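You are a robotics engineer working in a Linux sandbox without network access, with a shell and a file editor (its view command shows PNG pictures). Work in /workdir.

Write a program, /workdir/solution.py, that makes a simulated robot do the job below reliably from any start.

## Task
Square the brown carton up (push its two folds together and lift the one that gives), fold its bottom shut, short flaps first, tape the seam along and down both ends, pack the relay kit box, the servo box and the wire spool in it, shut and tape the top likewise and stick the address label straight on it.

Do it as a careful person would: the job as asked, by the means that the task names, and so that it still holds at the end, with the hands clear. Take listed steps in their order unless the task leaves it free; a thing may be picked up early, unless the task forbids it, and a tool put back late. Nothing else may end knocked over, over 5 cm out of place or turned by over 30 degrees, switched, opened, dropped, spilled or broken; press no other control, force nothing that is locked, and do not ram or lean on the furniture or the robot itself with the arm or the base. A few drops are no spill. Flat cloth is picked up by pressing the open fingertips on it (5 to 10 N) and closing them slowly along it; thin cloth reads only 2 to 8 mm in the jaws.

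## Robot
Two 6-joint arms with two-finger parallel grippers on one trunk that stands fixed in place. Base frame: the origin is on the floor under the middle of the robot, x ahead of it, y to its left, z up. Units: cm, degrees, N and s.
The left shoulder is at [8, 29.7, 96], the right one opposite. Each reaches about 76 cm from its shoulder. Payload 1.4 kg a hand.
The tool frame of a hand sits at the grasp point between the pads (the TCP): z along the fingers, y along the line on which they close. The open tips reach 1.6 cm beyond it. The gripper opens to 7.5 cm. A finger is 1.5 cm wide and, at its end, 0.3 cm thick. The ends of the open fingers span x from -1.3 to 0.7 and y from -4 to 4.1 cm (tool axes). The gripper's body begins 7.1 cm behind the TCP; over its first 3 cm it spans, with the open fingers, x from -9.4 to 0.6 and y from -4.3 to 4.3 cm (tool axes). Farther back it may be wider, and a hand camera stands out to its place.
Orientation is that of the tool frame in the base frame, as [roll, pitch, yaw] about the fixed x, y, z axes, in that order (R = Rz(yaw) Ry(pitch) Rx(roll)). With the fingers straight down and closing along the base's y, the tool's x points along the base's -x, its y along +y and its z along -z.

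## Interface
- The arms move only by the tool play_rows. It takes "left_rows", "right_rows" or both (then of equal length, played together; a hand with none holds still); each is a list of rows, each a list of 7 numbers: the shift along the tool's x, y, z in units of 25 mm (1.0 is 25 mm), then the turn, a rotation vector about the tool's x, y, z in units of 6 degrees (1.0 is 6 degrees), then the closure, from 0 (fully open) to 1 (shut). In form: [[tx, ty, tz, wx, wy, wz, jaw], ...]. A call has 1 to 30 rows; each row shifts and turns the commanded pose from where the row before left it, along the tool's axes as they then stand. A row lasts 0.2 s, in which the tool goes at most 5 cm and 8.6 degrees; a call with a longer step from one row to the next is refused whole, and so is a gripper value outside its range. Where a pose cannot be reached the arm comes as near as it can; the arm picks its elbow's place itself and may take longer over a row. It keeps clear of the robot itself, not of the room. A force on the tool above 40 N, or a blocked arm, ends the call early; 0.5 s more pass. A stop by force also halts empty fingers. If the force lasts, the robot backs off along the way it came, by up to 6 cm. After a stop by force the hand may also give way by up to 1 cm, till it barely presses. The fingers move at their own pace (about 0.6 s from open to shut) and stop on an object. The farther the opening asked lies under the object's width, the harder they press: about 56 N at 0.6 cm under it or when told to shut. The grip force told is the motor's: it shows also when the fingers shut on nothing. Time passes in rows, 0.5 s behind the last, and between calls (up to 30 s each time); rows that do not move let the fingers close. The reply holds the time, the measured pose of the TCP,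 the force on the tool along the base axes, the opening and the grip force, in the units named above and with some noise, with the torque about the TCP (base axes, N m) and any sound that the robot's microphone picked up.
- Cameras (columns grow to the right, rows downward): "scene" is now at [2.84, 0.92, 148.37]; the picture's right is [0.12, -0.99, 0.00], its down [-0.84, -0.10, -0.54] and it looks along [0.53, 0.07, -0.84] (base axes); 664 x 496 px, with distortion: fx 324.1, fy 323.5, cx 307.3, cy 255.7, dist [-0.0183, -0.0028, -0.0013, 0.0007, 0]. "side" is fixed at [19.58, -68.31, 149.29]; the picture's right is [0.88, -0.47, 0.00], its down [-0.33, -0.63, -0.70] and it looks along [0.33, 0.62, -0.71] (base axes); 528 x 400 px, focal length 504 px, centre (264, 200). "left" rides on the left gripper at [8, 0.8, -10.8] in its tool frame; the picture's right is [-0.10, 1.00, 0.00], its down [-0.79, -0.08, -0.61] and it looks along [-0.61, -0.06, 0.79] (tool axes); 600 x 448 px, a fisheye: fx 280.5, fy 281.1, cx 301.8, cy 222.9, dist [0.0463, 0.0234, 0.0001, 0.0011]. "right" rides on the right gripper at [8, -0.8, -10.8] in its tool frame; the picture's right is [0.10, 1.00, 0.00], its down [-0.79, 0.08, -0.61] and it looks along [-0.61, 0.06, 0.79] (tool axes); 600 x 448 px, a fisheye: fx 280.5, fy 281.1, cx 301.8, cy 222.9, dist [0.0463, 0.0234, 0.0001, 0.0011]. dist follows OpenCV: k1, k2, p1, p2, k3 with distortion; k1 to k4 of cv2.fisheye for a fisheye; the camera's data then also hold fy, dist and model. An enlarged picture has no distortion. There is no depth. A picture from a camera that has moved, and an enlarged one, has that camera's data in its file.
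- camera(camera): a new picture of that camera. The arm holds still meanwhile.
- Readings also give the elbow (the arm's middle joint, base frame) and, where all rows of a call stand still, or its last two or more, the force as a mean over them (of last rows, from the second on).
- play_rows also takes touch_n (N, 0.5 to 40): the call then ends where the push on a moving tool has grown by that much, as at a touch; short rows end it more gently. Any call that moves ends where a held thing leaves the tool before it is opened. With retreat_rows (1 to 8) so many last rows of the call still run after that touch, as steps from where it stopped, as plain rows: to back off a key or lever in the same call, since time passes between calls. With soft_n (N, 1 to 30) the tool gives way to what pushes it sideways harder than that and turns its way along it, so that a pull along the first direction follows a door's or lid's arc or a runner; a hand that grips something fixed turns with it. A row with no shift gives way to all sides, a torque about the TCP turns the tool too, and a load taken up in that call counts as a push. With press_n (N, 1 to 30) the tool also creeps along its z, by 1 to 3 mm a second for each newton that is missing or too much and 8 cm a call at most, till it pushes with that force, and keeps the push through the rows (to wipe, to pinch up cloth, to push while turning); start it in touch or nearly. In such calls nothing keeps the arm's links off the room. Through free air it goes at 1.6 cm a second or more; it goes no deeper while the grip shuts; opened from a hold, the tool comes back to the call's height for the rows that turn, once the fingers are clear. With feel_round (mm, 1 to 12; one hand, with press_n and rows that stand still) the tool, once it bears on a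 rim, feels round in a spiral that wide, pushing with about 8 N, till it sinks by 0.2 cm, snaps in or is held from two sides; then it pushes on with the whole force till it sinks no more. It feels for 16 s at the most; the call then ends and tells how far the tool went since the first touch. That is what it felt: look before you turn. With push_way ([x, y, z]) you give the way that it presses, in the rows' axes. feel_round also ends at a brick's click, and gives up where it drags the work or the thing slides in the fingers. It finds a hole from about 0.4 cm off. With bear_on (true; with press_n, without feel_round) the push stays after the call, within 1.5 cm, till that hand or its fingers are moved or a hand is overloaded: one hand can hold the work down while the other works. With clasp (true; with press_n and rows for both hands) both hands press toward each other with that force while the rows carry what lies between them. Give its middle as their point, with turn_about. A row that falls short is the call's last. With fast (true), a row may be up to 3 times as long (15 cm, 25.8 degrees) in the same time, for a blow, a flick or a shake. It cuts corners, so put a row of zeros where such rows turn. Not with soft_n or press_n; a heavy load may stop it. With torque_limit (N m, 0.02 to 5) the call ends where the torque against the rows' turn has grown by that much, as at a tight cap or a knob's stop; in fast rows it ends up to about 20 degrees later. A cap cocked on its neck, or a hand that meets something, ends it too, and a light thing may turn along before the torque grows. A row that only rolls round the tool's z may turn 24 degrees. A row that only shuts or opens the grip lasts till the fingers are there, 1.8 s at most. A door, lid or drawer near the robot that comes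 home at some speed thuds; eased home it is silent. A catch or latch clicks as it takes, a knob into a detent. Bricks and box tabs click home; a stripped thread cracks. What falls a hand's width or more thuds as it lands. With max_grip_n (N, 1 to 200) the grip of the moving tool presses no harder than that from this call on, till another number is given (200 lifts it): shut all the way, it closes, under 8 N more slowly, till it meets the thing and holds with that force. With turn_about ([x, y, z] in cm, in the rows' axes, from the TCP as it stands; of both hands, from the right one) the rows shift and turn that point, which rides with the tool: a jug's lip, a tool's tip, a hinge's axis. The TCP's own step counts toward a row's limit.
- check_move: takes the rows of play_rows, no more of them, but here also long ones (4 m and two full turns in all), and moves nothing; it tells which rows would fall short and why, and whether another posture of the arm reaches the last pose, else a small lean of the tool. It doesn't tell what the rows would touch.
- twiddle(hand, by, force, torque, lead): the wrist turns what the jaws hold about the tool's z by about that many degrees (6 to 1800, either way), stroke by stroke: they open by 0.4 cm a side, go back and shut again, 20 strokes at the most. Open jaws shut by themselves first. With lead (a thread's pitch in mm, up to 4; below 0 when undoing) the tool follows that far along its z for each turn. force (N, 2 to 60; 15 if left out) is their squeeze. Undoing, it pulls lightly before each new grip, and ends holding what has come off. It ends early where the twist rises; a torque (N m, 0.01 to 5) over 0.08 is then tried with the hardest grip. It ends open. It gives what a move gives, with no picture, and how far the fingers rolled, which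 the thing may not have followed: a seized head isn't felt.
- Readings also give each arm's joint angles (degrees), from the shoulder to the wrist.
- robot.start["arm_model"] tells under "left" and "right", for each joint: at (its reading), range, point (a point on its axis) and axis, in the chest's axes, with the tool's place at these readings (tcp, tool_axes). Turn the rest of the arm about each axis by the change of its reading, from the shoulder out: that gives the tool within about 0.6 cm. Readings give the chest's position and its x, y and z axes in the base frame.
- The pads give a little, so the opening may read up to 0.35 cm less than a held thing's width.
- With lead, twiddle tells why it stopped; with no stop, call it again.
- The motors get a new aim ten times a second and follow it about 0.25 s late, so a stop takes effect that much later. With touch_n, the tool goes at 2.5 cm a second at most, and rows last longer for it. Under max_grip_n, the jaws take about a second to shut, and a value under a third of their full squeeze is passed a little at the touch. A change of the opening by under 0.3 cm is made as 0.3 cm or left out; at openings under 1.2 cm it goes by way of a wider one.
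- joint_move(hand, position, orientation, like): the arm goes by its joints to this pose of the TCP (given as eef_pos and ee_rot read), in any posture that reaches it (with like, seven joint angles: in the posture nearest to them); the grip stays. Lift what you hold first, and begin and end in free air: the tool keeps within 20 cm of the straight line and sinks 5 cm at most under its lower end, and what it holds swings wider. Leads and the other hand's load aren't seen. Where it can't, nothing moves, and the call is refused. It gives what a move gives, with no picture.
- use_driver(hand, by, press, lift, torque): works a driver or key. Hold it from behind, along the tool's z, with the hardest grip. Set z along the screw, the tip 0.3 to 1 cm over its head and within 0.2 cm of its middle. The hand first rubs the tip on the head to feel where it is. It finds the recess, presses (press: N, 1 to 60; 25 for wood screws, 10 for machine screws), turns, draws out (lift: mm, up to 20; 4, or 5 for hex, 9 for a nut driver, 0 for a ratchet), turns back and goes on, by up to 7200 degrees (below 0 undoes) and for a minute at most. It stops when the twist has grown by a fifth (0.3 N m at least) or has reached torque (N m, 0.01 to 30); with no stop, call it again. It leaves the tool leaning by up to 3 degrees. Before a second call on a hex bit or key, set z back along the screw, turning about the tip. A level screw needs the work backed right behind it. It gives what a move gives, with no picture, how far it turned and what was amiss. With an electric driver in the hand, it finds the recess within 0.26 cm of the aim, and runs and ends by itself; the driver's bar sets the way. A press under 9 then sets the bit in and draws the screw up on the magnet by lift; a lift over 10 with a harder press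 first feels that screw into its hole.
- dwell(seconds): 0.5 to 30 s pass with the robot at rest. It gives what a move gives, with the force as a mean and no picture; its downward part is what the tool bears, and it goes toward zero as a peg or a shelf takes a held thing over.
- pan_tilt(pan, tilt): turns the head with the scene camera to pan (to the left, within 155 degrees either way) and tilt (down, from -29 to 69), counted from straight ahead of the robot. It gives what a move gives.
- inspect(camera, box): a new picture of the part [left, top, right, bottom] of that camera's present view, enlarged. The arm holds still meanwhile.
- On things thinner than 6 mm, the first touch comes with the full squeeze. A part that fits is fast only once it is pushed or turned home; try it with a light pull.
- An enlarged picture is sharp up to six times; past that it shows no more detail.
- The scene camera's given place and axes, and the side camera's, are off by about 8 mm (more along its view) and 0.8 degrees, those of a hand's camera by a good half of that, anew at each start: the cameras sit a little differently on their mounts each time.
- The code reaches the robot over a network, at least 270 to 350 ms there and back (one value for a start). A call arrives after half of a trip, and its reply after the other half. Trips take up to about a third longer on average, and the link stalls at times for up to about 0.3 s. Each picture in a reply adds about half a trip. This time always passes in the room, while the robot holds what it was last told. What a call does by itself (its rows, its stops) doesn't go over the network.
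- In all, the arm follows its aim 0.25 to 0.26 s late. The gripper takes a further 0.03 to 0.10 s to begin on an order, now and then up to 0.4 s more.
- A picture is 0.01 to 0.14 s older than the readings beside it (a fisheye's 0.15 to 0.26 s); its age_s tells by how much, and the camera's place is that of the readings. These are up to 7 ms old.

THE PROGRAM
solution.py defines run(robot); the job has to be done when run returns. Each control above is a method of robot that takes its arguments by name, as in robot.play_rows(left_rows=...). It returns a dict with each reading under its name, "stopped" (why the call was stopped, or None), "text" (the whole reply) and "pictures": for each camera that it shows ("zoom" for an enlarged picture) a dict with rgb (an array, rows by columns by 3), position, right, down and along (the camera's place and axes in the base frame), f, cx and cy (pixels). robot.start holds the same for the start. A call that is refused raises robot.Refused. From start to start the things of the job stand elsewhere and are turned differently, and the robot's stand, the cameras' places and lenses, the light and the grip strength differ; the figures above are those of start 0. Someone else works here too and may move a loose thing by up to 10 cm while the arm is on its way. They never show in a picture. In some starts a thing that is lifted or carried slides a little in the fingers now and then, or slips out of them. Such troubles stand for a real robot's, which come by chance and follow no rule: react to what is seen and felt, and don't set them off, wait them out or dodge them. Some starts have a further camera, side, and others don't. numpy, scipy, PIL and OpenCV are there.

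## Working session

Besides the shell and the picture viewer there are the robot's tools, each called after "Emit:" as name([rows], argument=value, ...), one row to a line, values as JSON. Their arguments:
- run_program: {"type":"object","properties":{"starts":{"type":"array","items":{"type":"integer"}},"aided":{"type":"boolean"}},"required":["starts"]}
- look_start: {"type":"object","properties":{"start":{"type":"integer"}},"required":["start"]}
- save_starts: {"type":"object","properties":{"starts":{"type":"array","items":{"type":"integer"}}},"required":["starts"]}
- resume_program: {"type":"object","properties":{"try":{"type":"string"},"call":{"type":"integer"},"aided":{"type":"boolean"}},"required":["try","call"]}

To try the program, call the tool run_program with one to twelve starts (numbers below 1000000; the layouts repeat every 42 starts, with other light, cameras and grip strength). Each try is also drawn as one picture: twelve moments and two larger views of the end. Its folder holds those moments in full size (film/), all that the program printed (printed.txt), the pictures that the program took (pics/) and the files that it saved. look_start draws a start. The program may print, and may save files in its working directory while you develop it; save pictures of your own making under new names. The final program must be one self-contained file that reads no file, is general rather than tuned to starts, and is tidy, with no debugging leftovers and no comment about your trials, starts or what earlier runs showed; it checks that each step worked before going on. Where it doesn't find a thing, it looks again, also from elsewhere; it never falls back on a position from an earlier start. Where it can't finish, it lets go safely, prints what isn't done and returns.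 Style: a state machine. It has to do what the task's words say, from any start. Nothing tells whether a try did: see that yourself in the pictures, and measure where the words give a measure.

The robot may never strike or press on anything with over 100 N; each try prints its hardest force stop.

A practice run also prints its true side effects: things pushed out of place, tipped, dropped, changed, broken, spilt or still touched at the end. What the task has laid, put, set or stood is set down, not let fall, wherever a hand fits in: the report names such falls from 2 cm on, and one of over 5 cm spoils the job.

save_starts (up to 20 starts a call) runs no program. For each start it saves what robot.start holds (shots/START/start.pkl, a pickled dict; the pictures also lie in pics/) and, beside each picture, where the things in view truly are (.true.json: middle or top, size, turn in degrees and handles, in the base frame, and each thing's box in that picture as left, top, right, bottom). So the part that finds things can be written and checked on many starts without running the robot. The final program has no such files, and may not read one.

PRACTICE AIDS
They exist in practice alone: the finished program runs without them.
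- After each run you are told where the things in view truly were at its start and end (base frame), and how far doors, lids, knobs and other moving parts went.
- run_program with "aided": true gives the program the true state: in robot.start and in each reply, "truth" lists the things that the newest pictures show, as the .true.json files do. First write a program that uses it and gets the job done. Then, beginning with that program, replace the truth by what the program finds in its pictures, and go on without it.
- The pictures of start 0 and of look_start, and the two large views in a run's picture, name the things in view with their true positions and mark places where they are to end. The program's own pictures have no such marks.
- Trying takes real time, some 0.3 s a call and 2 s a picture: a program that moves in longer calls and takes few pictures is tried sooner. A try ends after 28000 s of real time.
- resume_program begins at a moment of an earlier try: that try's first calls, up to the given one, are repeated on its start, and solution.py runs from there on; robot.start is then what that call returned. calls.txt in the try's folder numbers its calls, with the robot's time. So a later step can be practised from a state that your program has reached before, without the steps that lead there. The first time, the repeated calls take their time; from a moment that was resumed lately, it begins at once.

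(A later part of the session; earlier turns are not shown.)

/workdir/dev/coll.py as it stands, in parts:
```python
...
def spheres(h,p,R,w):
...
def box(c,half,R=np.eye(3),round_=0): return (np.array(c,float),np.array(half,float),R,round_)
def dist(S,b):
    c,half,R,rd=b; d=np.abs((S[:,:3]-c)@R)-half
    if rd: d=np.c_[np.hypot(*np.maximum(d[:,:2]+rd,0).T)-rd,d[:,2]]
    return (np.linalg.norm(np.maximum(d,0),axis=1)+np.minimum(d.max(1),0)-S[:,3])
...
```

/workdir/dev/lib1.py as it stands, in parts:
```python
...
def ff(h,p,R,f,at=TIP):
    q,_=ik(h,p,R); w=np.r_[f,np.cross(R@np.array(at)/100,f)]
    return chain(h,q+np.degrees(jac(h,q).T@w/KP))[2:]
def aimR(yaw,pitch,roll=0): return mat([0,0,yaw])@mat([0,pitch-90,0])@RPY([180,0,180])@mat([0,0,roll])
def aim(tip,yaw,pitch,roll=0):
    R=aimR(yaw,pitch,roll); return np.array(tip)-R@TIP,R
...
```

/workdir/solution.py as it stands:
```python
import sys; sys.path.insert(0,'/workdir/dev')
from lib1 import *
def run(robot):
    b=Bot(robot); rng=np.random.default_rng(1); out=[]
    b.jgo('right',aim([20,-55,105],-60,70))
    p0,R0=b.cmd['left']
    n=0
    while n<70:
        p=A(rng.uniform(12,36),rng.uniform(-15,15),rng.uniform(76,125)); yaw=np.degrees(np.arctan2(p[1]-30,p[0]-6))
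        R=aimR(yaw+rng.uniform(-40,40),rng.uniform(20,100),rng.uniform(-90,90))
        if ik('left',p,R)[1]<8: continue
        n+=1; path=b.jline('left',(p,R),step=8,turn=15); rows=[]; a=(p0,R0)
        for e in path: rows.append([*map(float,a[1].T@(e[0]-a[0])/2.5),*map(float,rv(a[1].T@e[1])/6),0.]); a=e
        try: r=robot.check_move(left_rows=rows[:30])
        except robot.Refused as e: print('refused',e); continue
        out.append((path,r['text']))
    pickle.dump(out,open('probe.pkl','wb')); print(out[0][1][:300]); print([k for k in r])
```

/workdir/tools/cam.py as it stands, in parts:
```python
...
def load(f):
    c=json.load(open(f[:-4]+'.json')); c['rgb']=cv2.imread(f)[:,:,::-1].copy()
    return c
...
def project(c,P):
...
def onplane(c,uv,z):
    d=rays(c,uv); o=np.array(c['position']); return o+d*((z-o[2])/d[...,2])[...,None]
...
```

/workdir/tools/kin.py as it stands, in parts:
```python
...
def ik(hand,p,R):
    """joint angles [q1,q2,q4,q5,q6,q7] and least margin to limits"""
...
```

View /workdir/runs/027_start37/film.png

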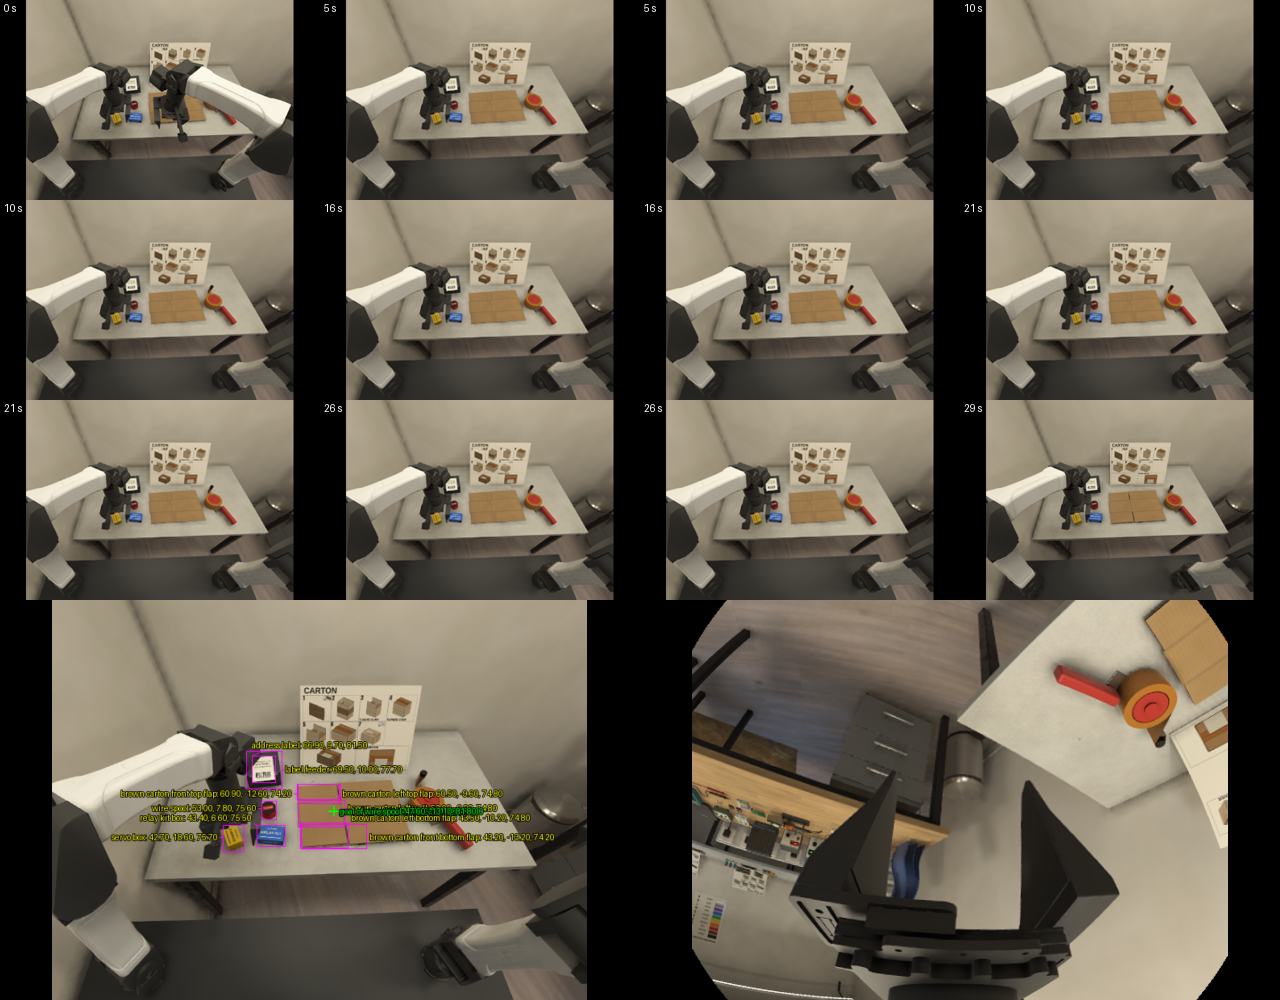

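```bash
cd /workdir && python3 - <<'E'
import sys; sys.path[:0]=['dev','tools']
from lib1 import *
out=pickle.load(open('runs/027_start37/probe.pkl','rb'))
ok=[];bad=[]
for path,t in out:
    m=re.search(r'short: row (\d+)',t)
    if m and 'body' in t:
        k=int(m.group(1)); bad.append(path[k-1]); ok+=path[:k-1]
    else: ok+=path
import coll
So=np.array([coll.spheres('left',*e,7.5)[0][:-6] for e in ok]); Sb=np.array([coll.spheres('left',*e,7.5)[0][:-6] for e in bad])
def D(S,x): return coll.dist(S.reshape(-1,4),coll.box([x[0]-15,0,x[1]-5],[15,45,5])).reshape(len(S),-1).min(1)
best=[]
for x0 in np.arange(10,24,1.):
  for z in np.arange(82,94,1.):
    o=D(So,(x0,z)); b=D(Sb,(x0,z))
    best.append((int((o<0).sum()+(b>0).sum()),x0,z,int((o<0).sum()),int((b>0).sum())))
for x in sorted(best)[:8]: print(np.array(x))
c=_c=__import__('cam').load('shots/11/pics/000_scene.png')
E
python3 - <<'E'
import sys; sys.path[:0]=['/workdir/tools']
import cam,glob,numpy as np
c=cam.load('/workdir/shots/37/pics/000_scene.png')
for z in (84,87,89): print(z,cam.onplane(c,np.array([[300,400],[500,395],[150,403.]]),z).round(1).tolist())
E
```

```text
[ 0. 15. 86.  0.  0.]
[ 0. 15. 87.  0.  0.]
[ 1. 14. 86.  0.  1.]
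[ 1. 14. 87.  0.  1.]
[ 1. 16. 85.  1.  0.]
[ 1. 16. 86.  1.  0.]
[ 2. 15. 85.  0.  2.]
[ 3. 13. 87.  0.  3.]
84 [[15.5, 0.4, 84.0], [14.4, -37.5, 84.0], [16.1, 28.5, 84.0]]
87 [[14.9, 0.4, 87.0], [13.8, -35.8, 87.0], [15.5, 27.2, 87.0]]
89 [[14.5, 0.4, 89.0], [13.5, -34.6, 89.0], [15.1, 26.3, 89.0]]
```

```bash
cd /workdir
mkdir -p src && cat > src/a_geom.py <<'E'
import re

import cv2
import numpy as np
from scipy import ndimage, optimize
from scipy.spatial.transform import Rotation

X, Y, Z = np.eye(3)
LEFT, RIGHT = 'left', 'right'
HANDS = (LEFT, RIGHT)
SIGN = {LEFT: 1, RIGHT: -1}
OTHER = {LEFT: RIGHT, RIGHT: LEFT}


class Failed(Exception):
    """A step did not work."""


# ---------------------------------------------------------------- geometry (cm, degrees)

def vec(*values):
    return np.array(values, float)


def unit(v):
    return v / np.linalg.norm(v, axis=-1, keepdims=True)


def cos(a):
    return np.cos(np.radians(a))


def sin(a):
    return np.sin(np.radians(a))


def wrap(a, period=360):
    return (a + period / 2) % period - period / 2


def heading(v):
    return float(np.degrees(np.arctan2(v[1], v[0])))


def turn(rotvec):
    return Rotation.from_rotvec(np.radians(rotvec)).as_matrix()


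def rotvec(R):
    return np.degrees(Rotation.from_matrix(R).as_rotvec())


def rot(axis, angle):
    """Rotations about a coordinate axis (0, 1, 2); the angle may be an array."""
    angle = np.asarray(angle, float)
    R = np.zeros(angle.shape + (3, 3))
    i, j = (axis + 1) % 3, (axis + 2) % 3
    R[..., axis, axis] = 1
    R[..., i, i] = R[..., j, j] = cos(angle)
    R[..., j, i] = sin(angle)
    R[..., i, j] = -sin(angle)
    return R


def rx(angle):
    return rot(0, angle)


def ry(angle):
    return rot(1, angle)


def rz(angle):
    return rot(2, angle)


def grid(*axes):
    """All combinations of the given values, one array for each axis."""
    return [a.ravel().astype(float) for a in np.meshgrid(*axes, indexing='ij')]


def steps_between(a, b, step, angle):
    need = max(np.linalg.norm(b[0] - a[0]) / step, np.linalg.norm(rotvec(a[1].T @ b[1])) / angle)
    return max(1, int(np.ceil(need - 1e-9)))


def between(a, b, count):
    """Poses from just after a up to b."""
    w = rotvec(a[1].T @ b[1])
    return [(a[0] + (b[0] - a[0]) * k / count, a[1] @ turn(w * k / count)) for k in range(1, count + 1)]


class Box:
    """An oriented box; with `corner` its upright edges are rounded."""

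    def __init__(self, centre, half, R=np.eye(3), corner=0.0):
        self.centre, self.half, self.R, self.corner = np.array(centre, float), np.array(half, float), R, corner

    def distance(self, points):
        d = np.abs((points - self.centre) @ self.R) - self.half
        flat = np.hypot(np.maximum(d[..., 0] + self.corner, 0), np.maximum(d[..., 1] + self.corner, 0))
        flat += np.minimum(np.maximum(d[..., 0], d[..., 1]) + self.corner, 0) - self.corner
        return np.hypot(np.maximum(flat, 0), np.maximum(d[..., 2], 0)) + np.minimum(np.maximum(flat, d[..., 2]), 0)


def gap(balls, boxes):
    """Least distance between each set of balls (..., n, 4) and the boxes."""
    least = np.full(balls.shape[:-2], 50.0)
    for box in boxes:
        least = np.minimum(least, (box.distance(balls[..., :3]) - balls[..., 3]).min(-1))
    return least


def ball_gap(balls, others):
    d = np.linalg.norm(balls[..., :, None, :3] - others[..., None, :, :3], axis=-1)
    return (d - balls[..., :, None, 3] - others[..., None, :, 3]).min((-1, -2))


E
cat > src/b_arm.py <<'E'
# ---------------------------------------------------------------- the arms: kinematics and shape

LIMITS = np.array([[-148, 173], [-88, 118], [2, 175], [-88, 88], [2, 178], [-118, 118]], float)
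STIFFNESS = vec(280, 280, 280, 13.5, 13.5, 13.5)        # of the joints, N m / rad
LEVERS = vec(55, 55, 45, 30, 25, 18)                    # cm that the hand sweeps per radian of a joint
TIP = vec(0, 0, 1.6)                                    # the fingertips in the tool frame
DOWN = np.diag([1.0, -1.0, -1.0])                       # fingers down, hand camera on the far side
PLATE = Box([0, 0, 81.5], [15.5, 45, 5.3])              # the arms stand on it
FINGER = np.array([(.4, .15, 1.4, .25), (-.3, .15, 1.4, .25), (.4, .35, 0, .4), (-1.4, .35, 0, .4),
                   (.1, .7, -2, .75), (-1.4, .7, -2, .75), (-2.8, .7, -2, .75), (-.3, 1.2, -4.2, 1.2),
                   (-2.8, 1.2, -4.2, 1.2), (-5.3, 1.2, -4.2, 1.2), (-7.8, 1.4, -5.8, 1.3)])
PALM = np.array([(x, y, -7.5, 1.5) for x in (-8, -5.5, -3, -.4) for y in (-3.1, 0, 3.1)]
                + [(-4.2, 0, z, 2.9) for z in (-10.5, -13.5, -16.6)] + [(-7.7, 0, -9.5, 1.8)]
                + [(x, 0, -12.2, .9) for x in (0, 2, 4, 6)] + [(9, 0, -12, 1.9)])
TIP_BALLS = 8                                           # so many leading balls of a hand are its fingertips


def shoulder_base(hand):
    return vec(6, 30 * SIGN[hand], 96)


def forward(hand, q):
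    """Joint points, joint axes, TCP and tool axes for joint angles (..., 6)."""
    q, s = np.asarray(q, float), SIGN[hand]
    a = [q[..., k, None] for k in range(6)]
    out = cos(a[0]) * X - s * sin(a[0]) * Y
    across = np.cross(Z, out)
    base = shoulder_base(hand) + 0 * out
    shoulder = base + 2 * out
    elbow = shoulder + 26.4 * (sin(a[1]) * out + cos(a[1]) * Z)
    fore = a[1] + a[2]
    wrist = elbow + 24.5 * (sin(fore) * out + cos(fore) * Z) + 6 * (sin(fore) * Z - cos(fore) * out)
    pitch = fore + a[3] - 90
    link, up = cos(pitch) * out - sin(pitch) * Z, sin(pitch) * out + cos(pitch) * Z
    hub = wrist + 7.4 * link
    z = sin(a[4]) * link - s * cos(a[4]) * across
    x = -cos(a[5]) * up + s * sin(a[5]) * np.cross(z, up)
    points = np.stack([base, shoulder, elbow, wrist, hub, hub], -2)
    axes = np.stack([-s * Z + 0 * out, across, across, across, s * up, -s * z], -2)
    return points, axes, hub + 16.63 * z + 4.4 * x, np.stack([x, np.cross(z, x), z], -1)


def inverse(hand, p, R):
    """Joint angles for tool poses, and how many degrees they keep from the joints' ends."""
    s, x, z = SIGN[hand], R[..., 0], R[..., 2]
    hub = p - 4.4 * x - 16.63 * z - shoulder_base(hand)
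    radius = np.hypot(hub[..., 0], hub[..., 1])
    out = hub * vec(1, 1, 0) / radius[..., None]
    pitch = np.arctan2(-z[..., 2], (z * out).sum(-1))
    side = np.arcsin(np.clip((z * np.cross(Z, out)).sum(-1), -1, 1))
    r, h = radius - 2 - 7.4 * np.cos(pitch), hub[..., 2] + 7.4 * np.sin(pitch)
    upper, fore = 26.4, np.hypot(24.5, 6)
    bend = np.arccos(np.clip((r * r + h * h - upper ** 2 - fore ** 2) / (2 * upper * fore), -1, 1))
    q2 = np.arctan2(r, h) - np.arctan2(fore * np.sin(bend), upper + fore * np.cos(bend))
    q4 = bend + np.arctan2(6, 24.5)
    x0 = -np.sin(pitch)[..., None] * out - np.cos(pitch)[..., None] * Z
    roll = np.arctan2((x * np.cross(z, x0)).sum(-1), (x * x0).sum(-1))
    q = np.degrees(np.stack([-s * np.arctan2(hub[..., 1], hub[..., 0]), q2, q4,
                             wrap(np.pi / 2 + pitch - q2 - q4, 2 * np.pi), np.pi / 2 + s * side, -s * roll], -1))
    stretch = 8 * (upper + fore - 0.5 - np.hypot(r, h))
    return q, np.minimum(joint_room(q), stretch)


def joint_room(q):
    return np.minimum(q - LIMITS[:, 0], LIMITS[:, 1] - q).min(-1)


def hand_balls(opening, load=()):
    finger = FINGER + vec(0, opening / 2, 0, 0)
    both = np.stack([finger, finger * vec(1, -1, 1, 1)], 1).reshape(-1, 4)
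    return np.vstack([both, PALM, np.reshape(load, (-1, 4))])


def arm_balls(hand, q, opening=0.0, load=()):
    """Balls (..., n, 4) that cover the hand, what it carries, and the arm."""
    points, axes, p, R = forward(hand, q)
    local = hand_balls(opening, load)
    shoulder, elbow, wrist, hub = (points[..., k, :] for k in (1, 2, 3, 4))
    across, up = axes[..., 1, :], SIGN[hand] * axes[..., 4, :]
    crook = elbow + 6 * np.cross(unit(wrist - elbow), across)
    links = [(hub + k * up, 3.2) for k in (4, 7)] + [(wrist + k * across, 3.3) for k in (-1.5, 1.5)]
    links += [((wrist + hub) / 2 + 5 * up, 3.0)]
    links += [(crook + (wrist - crook) * k, 3.7) for k in (0, .2, .4, .6, .8)]
    links += [(shoulder + (elbow - shoulder) * k, 4.3) for k in (.2, .4, .6, .8, 1)]
    centres = np.concatenate([p[..., None, :] + local[:, :3] @ np.swapaxes(R, -1, -2),
                              np.stack([c for c, _ in links], -2)], -2)
    radii = np.r_[local[:, 3], [r for _, r in links]]
    return np.concatenate([centres, np.broadcast_to(radii[:, None], centres.shape[:-1] + (1,))], -1)


def pressing(hand, pose, force, at=TIP):
    """The pose to command so that the soft joints stand at `pose` while the point `at` pushes with `force`."""
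    q = inverse(hand, *pose)[0]
    points, axes, p, R = forward(hand, q)
    torque = np.cross(axes, (p + R @ at - points) / 100) @ np.asarray(force, float)
    return forward(hand, q + np.degrees(torque / STIFFNESS))[2:]


def pointing(yaw, pitch, roll=0):
    """Tool axes with the fingers toward `yaw`, `pitch` below level; at roll 0 the hand camera is on top."""
    return rz(yaw) @ ry(np.asarray(pitch) - 90) @ DOWN @ rz(roll)


def tip_at(point, R):
    return point - R @ TIP, R


E
cat > src/c_motion.py <<'E'
# ---------------------------------------------------------------- moving the arms

class Arms:
    """Keeps the commanded poses, plans ways round obstacles and plays them as rows."""

    def __init__(self, robot, obstacles):
        self.robot, self.obstacles, self.reply = robot, obstacles, robot.start
        self.aim = {hand: self.pose(hand) for hand in HANDS}
        self.jaw = {hand: 0.0 for hand in HANDS}
        self.load = {hand: () for hand in HANDS}
        self.random = np.random.default_rng(0)

    def pose(self, hand):
        R = Rotation.from_euler('xyz', self.reply[hand + '_ee_rot'], degrees=True).as_matrix()
        return np.array(self.reply[hand + '_eef_pos']), R

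    def point(self, hand, local=TIP):
        p, R = self.pose(hand)
        return p + R @ local

    def opening(self, hand):
        return self.reply[hand + '_grip_width']

    def balls(self, hand):
        return arm_balls(hand, inverse(hand, *self.pose(hand))[0], self.opening(hand), self.load[hand])

    def play(self, paths, jaws=None, **options):
        """Plays lists of poses for one or both hands. Returns whether every row ran."""
        count = max(len(path) for path in paths.values())
        self.jaw.update(jaws or {})
        rows = {}
        for hand, path in paths.items():
            paths[hand] = path = [self.aim[hand]] + path + path[-1:] * (count - len(path))
            rows[hand] = [[*map(float, a[1].T @ (b[0] - a[0]) / 2.5), *map(float, rotvec(a[1].T @ b[1]) / 6),
                           float(self.jaw[hand])] for a, b in zip(path, path[1:])]
            self.aim[hand] = path[-1]
        for first in range(0, count, 30):
            self.reply = self.robot.play_rows(**{h + '_rows': r[first:first + 30] for h, r in rows.items()}, **options)
            stopped = self.reply['stopped']
            if stopped or 'out of reach' in self.reply['text']:
                row = re.search(r'on the row (\d+)', stopped or '')
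                for hand, path in paths.items():
                    self.aim[hand] = self.pose(hand)
                    if row:
                        self.aim[hand] = self._stop_on(path, min(first + int(row.group(1)), count), self.aim[hand][0])
                return False
        return True

    @staticmethod
    def _stop_on(path, row, place):
        start, way = path[max(0, row - 4)][0], path[row][0] - path[max(0, row - 4)][0]
        return start + way * ((place - start) @ way) / max(way @ way, 1e-9), path[row][1]

    def follow(self, stations, step=2.5, jaws=None, **options):
        """Goes in straight lines through stations, each a dict of poses for the hands that move."""
        last, paths = dict(self.aim), {hand: [] for hand in stations[0]}
        for station in stations:
            count = max(steps_between(last[hand], station[hand], step, 3 * min(step, 2.5)) for hand in paths)
            for hand in paths:
                paths[hand] += between(last[hand], station[hand], count)
            last = station
        return self.play(paths, jaws, **options)

    def line(self, hand, *poses, jaw=None, **options):
        return self.follow([{hand: pose} for pose in poses], jaws=None if jaw is None else {hand: jaw}, **options)

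    def shift(self, hand, by, **options):
        return self.line(hand, (self.aim[hand][0] + by, self.aim[hand][1]), **options)

    def grip(self, hand, jaw, rows=4, **options):
        self.play({hand: [self.aim[hand]] * rows}, {hand: jaw}, **options)
        return self.opening(hand)

    def travel(self, hand, goal, jaw=None, room=2.0):
        """Goes to a pose by a way that keeps clear of everything."""
        opening = self.opening(hand) if jaw is None else max(self.opening(hand), 7.5 * (1 - jaw))
        end, spare = inverse(hand, *goal)
        if spare < 0:
            raise Failed('a pose is out of reach')
        for _ in range(3):
            way = self._find_way(hand, inverse(hand, *self.aim[hand])[0], end, opening, room)
            path = [self.aim[hand]]
            for a, b in zip(way, way[1:]):
                count = max(1, int(np.abs(np.radians(b - a) * LEVERS).max() / 6))
                while True:
                    poses = list(zip(*forward(hand, np.linspace(a, b, count + 1))[2:]))
                    if all(steps_between(u, v, 4.2, 8.2) == 1 for u, v in zip(poses, poses[1:])):
                        break
                    count += 1 + count // 6
                path += poses[1:] + poses[-1:]
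            if self.play({hand: path[1:-1]}, None if jaw is None else {hand: jaw}):
                return
            room += 1
        raise Failed('the %s arm is blocked' % hand)

    def _find_way(self, hand, start, end, opening, room):
        boxes, other = self.obstacles() + [PLATE], self.balls(OTHER[hand])[TIP_BALLS::2] + vec(0, 0, 0, 1)

        def gaps(q):
            balls = arm_balls(hand, q, opening, self.load[hand])
            return np.stack([gap(balls, [box]) for box in boxes] + [ball_gap(balls, other)], -1)

        def sweep(a, b):
            return np.linalg.norm(np.radians(b - a) * LEVERS, axis=-1)

        ends = [(q, gaps(q) - 0.3) for q in (start, end)]

        def free(a, b):
            q = np.linspace(a, b, 2 + int(sweep(a, b) / 1.5))
            need = np.minimum(room, np.minimum(*[g + 0.1 * sweep(e, q)[:, None] for e, g in ends]))
            return bool((gaps(q) >= need).all())

        if free(start, end):
            return [start, end]
        trees = [[(start, None)], [(end, None)]]
        for attempt in range(1500):
            tree, opposite = trees[attempt % 2], trees[1 - attempt % 2]
            root = tree[self.random.integers(len(tree))][0]
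            target = root + self.random.normal(size=6) * vec(1, 1, 1, 1.5, 1.5, 2) * self.random.uniform(3, 25)
            if attempt < 8:
                p, R = forward(hand, tree[0][0])[2:]
                target = inverse(hand, p + (4 + 2 * attempt) * (Z if attempt % 4 < 2 else -R[:, 2]), R)[0]
            target = np.clip(target, LIMITS[:, 0] + 6, LIMITS[:, 1] - 6)
            target[2], target[4] = max(target[2], 30), np.clip(target[4], 15, 165)
            near = min(tree, key=lambda node: sweep(node[0], target))
            if not free(near[0], target):
                continue
            tree.append((target, near))
            meet = min(opposite, key=lambda node: sweep(node[0], target))
            if free(target, meet[0]):
                way = self._branch(tree[-1])[::-1] + self._branch(meet)
                way = way[::-1] if attempt % 2 else way
                short = [0]
                while short[-1] < len(way) - 1:
                    here = short[-1]
                    short.append(next(k for k in range(len(way) - 1, here, -1) if k == here + 1 or free(way[here], way[k])))
                return [way[k] for k in short]
        raise Failed('no free way for the %s arm' % hand)

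    @staticmethod
    def _branch(node):
        way = []
        while node:
            way.append(node[0])
            node = node[1]
        return way


E
cat > tools/build.py <<'E'
import glob,sys
s=''.join(open(f).read() for f in sorted(glob.glob('/workdir/src/*.py'))).rstrip()+'\n'
open('/workdir/dev/prog.py','w').write(s)
if len(sys.argv)>1: open('/workdir/solution.py','w').write(s)
print(len(s.split('\n')),'lines')
E
cat > dev/d.py <<'E'
"""development helpers on top of prog.py"""
import sys,os,glob,pickle,time
sys.path[:0]=['/workdir/dev','/workdir/tools']
from prog import *
import prog, cam as _cam
np.set_printoptions(precision=2,suppress=True,linewidth=170,legacy='1.25')
A=vec
def startno():
    m=re.search(r'start(\d+)',os.getcwd()); return int(m.group(1)) if m else 0
def sig(r): return np.r_[r['time_s']/5,r['left_eef_pos'],r['right_eef_pos'],r['left_grip_width'],r['right_grip_width']]
def saved(r):
    best=(.6,None)
    for f in sorted(glob.glob('/workdir/runs/*_start%d/state2.pkl'%startno())):
        with open(f,'rb') as fh:
            while True:
                try: e=pickle.load(fh)
                except EOFError: break
                d=np.abs(e[0]-sig(r)).max()
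                if d<=best[0]+1e-6: best=(d,e[1])
    return best[1]
ENV11=dict(table=Box([55,-10,64],[30,60,10]),feeder=Box([57.5,12.5,77.8],[7.2,6,3.8]),roll=Box([49.1,-43.6,77],[5.3,5.3,3],corner=5.3),handle=Box([36.6,-47.2,76.5],[6.3,1.1,2.5]),
 nose=Box([57,-47,77],[4.5,3,2.8]),relay=Box([50.6,24.2,75.5],[4.1,2.6,1.5],rz(-28)),servo=Box([30.6,17.1,75.7],[3.2,2.3,1.7],rz(8)),spool=Box([39.3,26,75.6],[2.6,2.6,1.6]),
 leaflet=Box([80,-21,84],[10,21,10]),wall=Box([40,70,100],[100,12,100]))
class Dev(Arms):
    def __init__(s,robot):
        s.env=dict(ENV11); s.mem={}; s.n=0
        Arms.__init__(s,robot,lambda:list(s.env.values()))
        s.jaw={h:(1.0 if s.reply[h+'_grip_force']>3 else float(np.clip(1-s.opening(h)/7.5,0,1))) for h in HANDS}
        if s.reply['time_s']>0:
            e=saved(s.reply)
            if e: s.aim,s.jaw,s.load,s.env,s.mem=e
            else: print('NO SAVED STATE')
    def play(s,paths,jaws=None,**kw):
        for h,P in paths.items():
            m=inverse(h,np.array([p for p,_ in P]),np.array([R for _,R in P]))[1].min()
            if m<1: print('MARGIN',h,round(m,1))
        ok=Arms.play(s,paths,jaws,**kw)
        if not ok and 'as was asked' not in (s.reply['stopped'] or ''): print('STOP',(s.reply['stopped'] or [l for l in s.reply['text'].split('\n') if 'reach' in l][0])[:170])
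        for l in s.reply['text'].split('\n'):
            if 'sound' in l or 'hear' in l: print('  |',l[:150])
        with open('state2.pkl','ab') as f: pickle.dump((sig(s.reply),(s.aim,s.jaw,s.load,s.env,s.mem)),f)
        return ok
    def show(s,tag,hands=HANDS):
        for h in ([hands] if isinstance(hands,str) else hands):
            p,R=s.pose(h); c,C=s.aim[h]
            print(tag,h[0],'t=%.0f'%s.reply['time_s'],'tip',s.point(h),'err',p-c,rotvec(R@C.T).round(1),'F',s.reply[h+'_force'],'w',s.opening(h))
    def truth(s,tag,cams=('scene',),full=(),quiet=False):
        T={}
        for c in cams:
            s.pic=s.robot.camera(camera=c)
            for t in s.pic.get('truth',[]): T[t['name']]=t
        o=tag
        for n,t in sorted(T.items()):
            if 'now' in t and abs(t['now'])>1.5 and n not in('brown carton back wall','brown carton right wall'): o+=' %s:%.0f'%(''.join(w[0] for w in n.split()[2:]),t['now'])
        l,r=T.get('brown carton left wall'),T.get('brown carton right wall')
        if l and r:
            c=(np.array(l['centre'])+r['centre'])/2; d=unit(np.array(l['centre'])-r['centre']); a=unit(np.array(l['axis']))
            o+=' c %s ax %s L %.0f Lz %.2f'%(c.round(1),a,heading(d),d[2]); s.mem['c']=(c,a,d)
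            Rb=np.c_[a,d,np.cross(a,d)]; s.env['carton']=Box(c,[12.7,10.9,7.9],Rb)
        elif 'brown carton' in T: o+=' C %s'%T['brown carton']['centre']
        known=('brown carton','relay','servo','wire','address','label f','leaflet','red tape gun')
        for n,t in T.items():
            if not n.startswith(known) or (full and n.startswith(full)): o+='\n     '+' '.join(str(v) for k,v in t.items() if k not in('box','size'))
        if not quiet: print(o)
        s.T=T; return s.mem.get('c')
    def zoom(s,c,P,rad):
        pic=s.robot.camera(camera=c)['pictures'][c]
        u=_cam.project(pic,np.array(P,float)); r=rad*pic['f']/np.linalg.norm(np.array(P)-pic['position']); Hh,W=pic['rgb'].shape[:2]
        return s.robot.inspect(camera=c,box=[int(v) for v in [max(0,u[0]-r),max(0,u[1]-r*.75),min(W,u[0]+r),min(Hh,u[1]+r*.75)]])
E
python3 tools/build.py && python3 - <<'E'
import sys; sys.path.insert(0,'/workdir/dev')
from d import *
import lib1,kin
print(lib1.aimR(0,90),pointing(0,90),lib1.aimR(20,40,10)-pointing(20,40,10))
for h in HANDS:
    R=lib1.aimR(10,50,20); p=A(45,5,85)
    q,m=inverse(h,p,R); print(q,m,kin.ik(h,p,R),forward(h,q)[2],np.abs(forward(h,q)[3]-R).max())
    print(pressing(h,(p,R),[1,2,-10])[0],lib1.ff(h,p,R,[1,2,-10])[0])
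import coll
print(arm_balls(h,q)[-10:-5],coll.spheres(h,p,R,0)[0][-12:-6])
E
```

```text
372 lines
[[-1.  0.  0.]
 [ 0.  1.  0.]
 [ 0.  0. -1.]] [[ 1.  0.  0.]
 [ 0. -1.  0.]
 [ 0.  0. -1.]] [[-1.31 -0.46 -0.  ]
 [-0.11  1.93  0.  ]
 [-1.51  0.27  0.  ]]
[ 41.1   32.69  97.62  21.9  120.02  23.51] 57.98341208700755 (array([ 41.1 ,  32.69,  97.62,  21.9 , 120.02,  23.51]), 57.98341208700754) [45.  5. 85.] 5.551115123125783e-16
[43.37  6.2  83.46] [43.37  6.2  83.46]
[ 45.32  37.68  90.41  17.51 111.82  48.49] 66.18397422954492 (array([ 45.32,  37.68,  90.41,  17.51, 111.82,  48.49]), 66.18397422954492) [45.  5. 85.] 2.220446049250313e-16
[43.36  4.3  83.17] [43.36  4.3  83.17]
[[ 20.49 -15.35 122.36   3.7 ]
 [ 23.38 -12.43 119.19   3.7 ]
 [ 26.26  -9.51 116.02   3.7 ]
 [ 29.14  -6.59 112.85   3.7 ]
 [ 32.03  -3.68 109.67   3.7 ]] [[ 21.36 -14.47 121.62   3.5 ]
 [ 23.66 -12.14 119.05   3.5 ]
 [ 25.97  -9.81 116.48   3.5 ]
 [ 28.27  -7.48 113.91   3.5 ]
 [ 30.58  -5.15 111.34   3.5 ]
 [ 32.88  -2.82 108.77   3.5 ]]
```

```bash
cd /workdir && sed -i 's|^DOWN = .*|DOWN = np.diag([-1.0, 1.0, -1.0])                       # fingers down, hand camera toward the robot|; s|at roll 0 the hand camera is on top|at roll 0 the hand camera is underneath|' src/b_arm.py && python3 tools/build.py && cat > solution.py <<'E'
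import sys; sys.path.insert(0,'/workdir/dev')
from d import *
def C(h,c,phi,half,t,side=45,p0=35,roll=-45):
    s=SIGN[h]; return tip_at(A(*c)+rz(phi)@Y*s*half,rz(phi)@ry(p0+t)@pointing(-s*side,0,s*roll))
def run(robot):
    b=Dev(robot); b.jaw={h:1. for h in HANDS}
    c,a,d=b.truth('start'); phi=heading(d)-90
    def both(*S,**k): b.follow([{h:C(h,*s) for h in HANDS} for s in S],**k)
    def W(): return round(np.linalg.norm(b.point('left')-b.point('right')),2)
    for h in HANDS: t=time.time(); b.travel(h,C(h,c+[0,0,3],phi,14,0)); print(time.time()-t)
    both((c+[0,0,.3],phi,12,0)); b.truth('near')
    both((c+[0,0,.3],phi,9.3,0),step=.5); b.truth('sq %s'%W()); b.show('sq')
    c1=A(43,-12,90.5)
    both((c1,-8,9.3,0),step=1.5); b.truth('lift %s'%W()); b.show('lift')
    for t in (25,50,75):
        both((c1,-8,9.3,t-12),(c1,-8,9.3,t),step=1.5); b.truth('rot%d %s'%(t,W()))
    both((A(43,-12,86.5),-8,9.3,75),step=1); b.truth('down'); b.show('down')
    both((A(43,-12,86.5),-8,13,75),step=1); b.truth('free')
    both((A(40,-12,96),-8,16,55)); b.truth('free')
E
```

```text
372 lines
```

Emit:
resume_program(try="020_start11", call=73, aided=true)

```text
start 11: the program ran to its end; ended at 135 s after 22 calls; force stops 0; side effects: none; picture: runs/028_start11/film.png
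truly, at the start (base frame, cm): brown carton middle [44.5, -8.5, 74.2], turned -90.0 degrees; relay kit box middle [50.6, 24.2, 75.5], turned -28.0 degrees; brown carton inside top [40.0, -8.5, 81.8], turned -90.0 degrees; servo box middle [30.6, 17.1, 75.7], turned 8.0 degrees; wire spool middle [39.3, 26.0, 75.6], turned 77.0 degrees; address label middle [55.5, 12.5, 81.5], turned -90.0 degrees; brown carton left bottom flap middle [36.0, -5.5, 74.8], turned to 0.0 degrees (shut 90.0, open 0.0); brown carton front bottom flap middle [35.6, -8.5, 74.2], turned to 0.0 degrees (shut 90.0, open 0.0); brown carton left wall middle [44.5, -5.5, 74.8], turned to 2.0 degrees (shut 90.0, open 0.0); brown carton back bottom flap middle [35.6, -23.5, 75.1], turned to 0.0 degrees (shut 90.0, open 0.0); brown carton right bottom flap middle [36.0, -26.5, 74.4], turned to -0.0 degrees (shut 90.0, open 0.0); brown carton back wall middle [44.5, -23.5, 75.1], turned to 178.0 degrees (shut 90.0, open 0.0); brown carton left top flap middle [53.0, -5.5, 74.8], turned to 0.0 degrees (shut 90.0, open 0.0); brown carton right wall middle [44.5, -26.5, 74.4], turned to 2.0 degrees (shut 90.0, open 0.0); brown carton front top flap middle [53.4, -8.5, 74.2], turned to 0.0 degrees (shut 90.0, open 0.0); label feeder middle [58.1, 12.5, 77.7], turned -90.0 degrees
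truly, at the end (base frame, cm): brown carton middle [36.5, -10.4, 86.6], turned -108.0 degrees; relay kit box middle [50.6, 24.2, 75.5], turned -28.0 degrees; brown carton inside top [43.8, -12.8, 91.1], turned -108.0 degrees; servo box middle [30.6, 17.1, 75.7], turned 8.0 degrees; wire spool middle [39.3, 26.0, 75.6], turned 77.0 degrees; address label middle [55.5, 12.5, 81.5], turned -90.0 degrees; brown carton right bottom flap middle [40.8, -22.1, 95.1], turned to -0.0 degrees (shut 90.0, open 0.0); brown carton left bottom flap middle [47.3, -1.8, 95.1], turned to 0.9 degrees (shut 90.0, open 0.0); brown carton right wall middle [40.8, -22.1, 86.6], turned to 96.6 degrees (shut 90.0, open 0.0); brown carton left wall middle [47.3, -1.7, 86.6], turned to 96.6 degrees (shut 90.0, open 0.0); brown carton front bottom flap middle [36.5, -10.5, 95.5], turned to 0.6 degrees (shut 90.0, open 0.0); brown carton right top flap middle [40.8, -22.1, 78.2], turned to 0.1 degrees (shut 90.0, open 0.0); brown carton left top flap middle [47.3, -1.8, 78.2], turned to 1.2 degrees (shut 90.0, open 0.0); brown carton back bottom flap middle [51.6, -13.4, 95.5], turned to 0.0 degrees (shut 90.0, open 0.0); brown carton back wall middle [51.6, -13.4, 86.6], turned to 83.4 degrees (shut 90.0, open 0.0); brown carton front top flap middle [36.6, -10.5, 77.8], turned to 1.1 degrees (shut 90.0, open 0.0)
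truly, parts that move: brown carton left bottom flap turns from 90 (shut) to 0 (open) degrees: 0 at the start, 0 to 0.9 on the way, 0.9 at the end; brown carton front bottom flap turns from 90 (shut) to 0 (open) degrees: 0 at the start, 0 to 0.6 on the way, 0.6 at the end; brown carton left wall turns from 90 (shut) to 0 (open) degrees: 2 at the start, 2 to 125.1 on the way, 96.6 at the end; brown carton back bottom flap turns from 90 (shut) to 0 (open) degrees: 0 at the start, 0 to 0 on the way, 0 at the end; brown carton right bottom flap turns from 90 (shut) to 0 (open) degrees: -0 at the start, -0 to -0 on the way, -0 at the end; brown carton back wall turns from 90 (shut) to 0 (open) degrees: 178 at the start, 54.9 to 178 on the way, 83.4 at the end; brown carton left top flap turns from 90 (shut) to 0 (open) degrees: 0 at the start, 0 to 1.2 on the way, 1.2 at the end; brown carton right wall turns from 90 (shut) to 0 (open) degrees: 2 at the start, 2 to 125.1 on the way, 96.6 at the end
NO SAVED STATE
start lw:88 c [42.4 -8.2 81.9] ax [-0.96  0.27  0.  ] L 74 Lz 0.00
12.148538827896118
3.3524887561798096
near lw:88 c [42.4 -8.2 81.9] ax [-0.96  0.27  0.  ] L 74 Lz 0.00
sq 21.35 lw:91 c [43.2 -8.  81.9] ax [-0.96  0.29  0.  ] L 73 Lz 0.00
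sq l t=116 tip [46.33  1.94 81.65] err [ 1.29  1.16 -0.51] [ 2.7 -2.2  3.3] F [2.6, 12.3, 3.7] w 0.0
sq r t=116 tip [ 39.82 -18.39  81.31] err [-0.15 -1.1  -0.82] [-3.   1.5 -2.2] F [-6.3, -11.4, 4.7] w 0.0
lift 20.34 lw:120 c [ 43.4 -11.8  89. ] ax [-0.99  0.11  0.  ] L 84 Lz 0.02
lift l t=119 tip [44.57 -2.05 89.58] err [ 0.26  0.71 -0.89] [ 2.  -0.6  0.7] F [-0.5, 6.5, -5.2] w 0.0
lift r t=119 tip [ 42.67 -22.28  90.34] err [ 0.9  -0.98 -0.14] [-2.6 -1.3 -3.3] F [0.5, -3.7, -5.2] w 0.0
rot25 20.47 lw:118 c [ 43.2 -11.6  89.6] ax [-0.92  0.16  0.36] L 79 Lz 0.03
rot50 20.44 lw:119 c [ 43.  -11.5  89.8] ax [-0.7   0.14  0.7 ] L 77 Lz 0.02
rot75 20.23 lw:122 c [ 43.1 -11.6  90.1] ax [-0.35  0.08  0.93] L 75 Lz 0.01
down lw:125 c [ 43.6 -11.4  86.7] ax [0.   0.01 1.  ] L 71 Lz -0.01
down l t=129 tip [44.11 -2.14 86.38] err [-0.18  0.61 -0.08] [ 1.9 -0.3 -0.5] F [-1.2, 3.5, 2.7] w 0.0
down r t=129 tip [ 41.15 -21.46  86.63] err [-0.51 -0.23  0.15] [-1.1  0.3  1.8] F [-0.7, -4.4, 2.6] w 0.0
free lw:97 c [ 44.  -11.9  86.6] ax [0. 0. 1.] L 72 Lz 0.00
free lw:97 c [ 44.  -11.9  86.6] ax [0. 0. 1.] L 72 Lz 0.00
```

```bash
cd /workdir
tail -3 runs/028_start11/calls.txt; cat >> src/c_motion.py <<'E'
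def room_for(hand, p, R, boxes, opening=0.0, load=(), skip=0):
    """For candidate courses of poses (n, steps), how much room the tightest pose leaves (cm; 6 degrees of a joint count as 1)."""
    p = np.broadcast_to(p, np.broadcast_shapes(p.shape, R.shape[:-1]))
    q, spare = inverse(hand, p, R)
    room = np.minimum(spare, 82 - np.abs(q[..., 4] - 90)).min(-1) / 6
    good = np.flatnonzero(room > 0)
    for part in np.array_split(good, 1 + len(good) * q.shape[-2] // 3000):
        balls = arm_balls(hand, q[part], opening, load)[..., skip:, :]
        room[part] = np.minimum(room[part], gap(balls, boxes + [PLATE]).min(-1))
    return room


E
python3 tools/build.py; cat > solution.py <<'E'
import sys; sys.path.insert(0,'/workdir/dev')
from d import *
def run(robot):
    b=Dev(robot)
    c,a,d=b.truth('start'); psi0=heading(-d); psi1=-35; c1=A(47,-14,c[2])
    others=[v for k,v in b.env.items() if k!='carton']
    t=np.linspace(0,1,5); F=rz(psi0+(psi1-psi0)*t); Cc=c+(c1-c)*t[:,None]
    best=(-9,)
    for h in HANDS:
        k,al,lean,fl=grid((0,90,180,270),(-3,0,3),range(-60,61,10),(0,180))
        half=np.where(k%180==0,10.8,7.8)
        G=rz(k-90)   # y = outward normal
        P=(G@np.stack([al,half,0*k+10.8],-1)[...,None])[...,0]; Rl=G@ry(lean)@DOWN@rz(fl)
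        p=Cc[None]+np.einsum('tij,nj->nti',F,P); R=F[None]@Rl[:,None]
        r=room_for(h,p,R,others,3)-np.abs(lean)/100; i=r.argmax(); print(h,r[i],k[i],al[i],lean[i],fl[i])
        if r[i]>best[0]: best=(r[i],h,p[i],R[i])
    _,h,p,R=best
    b.travel(h,(p[0]-4.5*R[0][:,2],R[0]),jaw=.5); b.line(h,(p[0],R[0]),step=1.5); print(b.grip(h,1)); b.truth('grip')
    b.line(h,*zip(p+[0,0,.2],R),step=1.5); b.truth('moved'); b.grip(h,.6); b.line(h,(p[-1]-5*R[-1][:,2],R[-1])); c,a,d=b.truth('free')
    # short flaps
    F=rz(heading(-d)); top=A(c[0],c[1],91.6)
    for k,h in ((180,'left'),(0,'right')):
        n=F@rz(k)@X; hinge=top+n*10.6
        ang=A(-15,20,45,70,95,120,135); P=hinge+5.5*(cos(ang)[:,None]*Z-sin(ang)[:,None]*n)+.5*(cos(ang)[:,None]*n+sin(ang)[:,None]*Z)
        yaw,pit,roll=grid(range(-180,180,15),range(30,91,10),range(-90,91,30)); R=pointing(yaw,pit,roll)
        w=np.cross(Z,n); longs=[Box(top+s*7.7*w+[0,0,3.75],[10.5,.2,3.9],np.c_[n,w,Z]) for s in (1,-1)]+[Box(hinge+[0,0,-5],[.2,7.5,5],np.c_[n,w,Z])]
        r=room_for(h,P[None]-(R@TIP)[:,None],R[:,None],others+longs,0,skip=8)-3*np.maximum(0,R[:,:,2]@n+.3)
        i=r.argmax(); print(h,r[i],yaw[i],pit[i],roll[i]); R=R[i]
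        b.travel(h,tip_at(P[0]+n,R),jaw=1)
        for j in (4,6):
            b.line(h,*[tip_at(x,R) for x in P[:j+1][j-1 if j>4 else 0:]],step=1.5); b.truth('fold%d'%ang[j])
            if j==4: b.line(h,*[tip_at(x,R) for x in P[j::-1]],step=1.5); b.truth('back'); b.line(h,*[tip_at(x,R) for x in P[:5]],step=1.5)
        if k==0: robot.dwell(seconds=10)
        b.line(h,tip_at(P[2]+[0,0,5],R),tip_at(P[0]+[0,0,5]+3*n,R)); b.truth('released')
        b.travel(h,tip_at(A(30,30*SIGN[h],100),pointing(0,70)))
    b.truth('end')
E
```

```text
93 131.9 s camera
94 134.1 s play_rows
95 134.4 s camera
384 lines
```

Emit:
resume_program(try="028_start11", call=94, aided=true)

```text
start 11: the program ran to its end; ended at 210 s after 34 calls; force stops 0; side effects: none; picture: runs/029_start11/film.png
truly, at the start (base frame, cm): brown carton middle [44.5, -8.5, 74.2], turned -90.0 degrees; relay kit box middle [50.6, 24.2, 75.5], turned -28.0 degrees; brown carton inside top [40.0, -8.5, 81.8], turned -90.0 degrees; servo box middle [30.6, 17.1, 75.7], turned 8.0 degrees; wire spool middle [39.3, 26.0, 75.6], turned 77.0 degrees; address label middle [55.5, 12.5, 81.5], turned -90.0 degrees; brown carton left bottom flap middle [36.0, -5.5, 74.8], turned to 0.0 degrees (shut 90.0, open 0.0); brown carton front bottom flap middle [35.6, -8.5, 74.2], turned to 0.0 degrees (shut 90.0, open 0.0); brown carton left wall middle [44.5, -5.5, 74.8], turned to 2.0 degrees (shut 90.0, open 0.0); brown carton back bottom flap middle [35.6, -23.5, 75.1], turned to 0.0 degrees (shut 90.0, open 0.0); brown carton right bottom flap middle [36.0, -26.5, 74.4], turned to -0.0 degrees (shut 90.0, open 0.0); brown carton back wall middle [44.5, -23.5, 75.1], turned to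 178.0 degrees (shut 90.0, open 0.0); brown carton left top flap middle [53.0, -5.5, 74.8], turned to 0.0 degrees (shut 90.0, open 0.0); brown carton right wall middle [44.5, -26.5, 74.4], turned to 2.0 degrees (shut 90.0, open 0.0); brown carton front top flap middle [53.4, -8.5, 74.2], turned to 0.0 degrees (shut 90.0, open 0.0); label feeder middle [58.1, 12.5, 77.7], turned -90.0 degrees
truly, at the end (base frame, cm): brown carton middle [48.4, -23.1, 86.6], turned -38.0 degrees; relay kit box middle [50.6, 24.2, 75.5], turned -28.0 degrees; brown carton inside top [53.2, -17.1, 91.1], turned -38.0 degrees; servo box middle [30.6, 17.1, 75.7], turned 8.0 degrees; wire spool middle [39.3, 26.0, 75.6], turned 77.0 degrees; address label middle [55.5, 12.5, 81.5], turned -90.0 degrees; brown carton front bottom flap middle [48.5, -23.1, 95.5], turned to 1.0 degrees (shut 90.0, open 0.0); brown carton left bottom flap middle [45.5, -11.0, 95.1], turned to -0.2 degrees (shut 90.0, open 0.0); brown carton left wall middle [45.5, -11.0, 86.6], turned to 83.8 degrees (shut 90.0, open 0.0); brown carton front top flap middle [48.4, -23.2, 77.8], turned to -1.2 degrees (shut 90.0, open 0.0); brown carton right bottom flap middle [62.2, -24.3, 95.1], turned to 0.1 degrees (shut 90.0, open 0.0); brown carton left top flap middle [45.5, -11.0, 78.2], turned to 1.0 degrees (shut 90.0, open 0.0); red tape gun middle [45.9, -45.1, 76.9], turned 2.0 degrees; brown carton back bottom flap middle [59.2, -12.2, 95.5], turned to 0.0 degrees (shut 90.0, open 0.0); brown carton right wall middle [62.2, -24.3, 86.6], turned to 83.8 degrees (shut 90.0, open 0.0); brown carton back wall middle [59.2, -12.2, 86.6], turned to 96.2 degrees (shut 90.0, open 0.0)
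truly, parts that move: brown carton left bottom flap turns from 90 (shut) to 0 (open) degrees: 0 at the start, -0.6 to 14.3 on the way, -0.2 at the end; brown carton front bottom flap turns from 90 (shut) to 0 (open) degrees: 0 at the start, 0 to 1 on the way, 1 at the end; brown carton left wall turns from 90 (shut) to 0 (open) degrees: 2 at the start, 2 to 125.1 on the way, 83.8 at the end; brown carton back bottom flap turns from 90 (shut) to 0 (open) degrees: 0 at the start, 0 to 0 on the way, 0 at the end; brown carton right bottom flap turns from 90 (shut) to 0 (open) degrees: -0 at the start, -2.2 to 0.1 on the way, 0.1 at the end; brown carton back wall turns from 90 (shut) to 0 (open) degrees: 178 at the start, 54.9 to 178 on the way, 96.2 at the end; brown carton left top flap turns from 90 (shut) to 0 (open) degrees: 0 at the start, 0 to 1.2 on the way, 1 at the end; brown carton right wall turns from 90 (shut) to 0 (open) degrees: 2 at the start, 2 to 125.1 on the way, 83.8 at the end
start lw:97 c [ 44.  -11.9  86.6] ax [0. 0. 1.] L 72 Lz 0.00
left 4.462579766572209 270.0 3.0 50.0 180.0
right 7.194341376134502 0.0 -3.0 50.0 180.0
0.27
grip lw:89 rbf:-2 c [ 44.5 -11.7  86.6] ax [0. 0. 1.] L 71 Lz 0.00
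moved lw:89 rbf:-2 c [ 46.9 -13.   86.8] ax [0.   0.01 1.  ] L 143 Lz -0.00
free lw:89 c [ 46.8 -13.1  86.6] ax [0. 0. 1.] L 143 Lz 0.00
left 0.8775376429774913 -30.0 60.0 0.0
fold95 lbf:2 lw:84 c [ 52.8 -18.   86.6] ax [0. 0. 1.] L 145 Lz 0.00
back lw:84 c [ 52.8 -18.   86.6] ax [0. 0. 1.] L 145 Lz 0.00
fold135 lbf:14 lw:84 c [ 53.  -18.1  86.6] ax [0. 0. 1.] L 145 Lz 0.00
MARGIN left -0.1
released lw:84 c [ 54.2 -19.2  86.6] ax [0. 0. 1.] L 145 Lz 0.00
right -0.4120140086136763 60.0 70.0 -60.0
fold95 btf:4 ftf:-3 lw:84 c [ 54.2 -18.6  86.8] ax [-0.01  0.01  1.  ] L 145 Lz -0.02
back lw:84 c [ 54.  -18.8  86.6] ax [0. 0. 1.] L 143 Lz 0.00
fold135 btf:9 ftf:-9 lw:84 c [ 54.4 -16.8  87.3] ax [-0.06  0.05  1.  ] L 144 Lz -0.07
MARGIN right -25.4
STOP right hand out of reach, approached as far as the arm can: row 8 (row 8: joint 4 at its end (1 is at the shoulder); short by 1.1 cm and 0.0 degrees)
released lw:84 c [ 53.8 -17.6  86.6] ax [0. 0. 1.] L 141 Lz 0.00
end lw:84 c [ 53.8 -17.6  86.6] ax [0. 0. 1.] L 141 Lz 0.00
```

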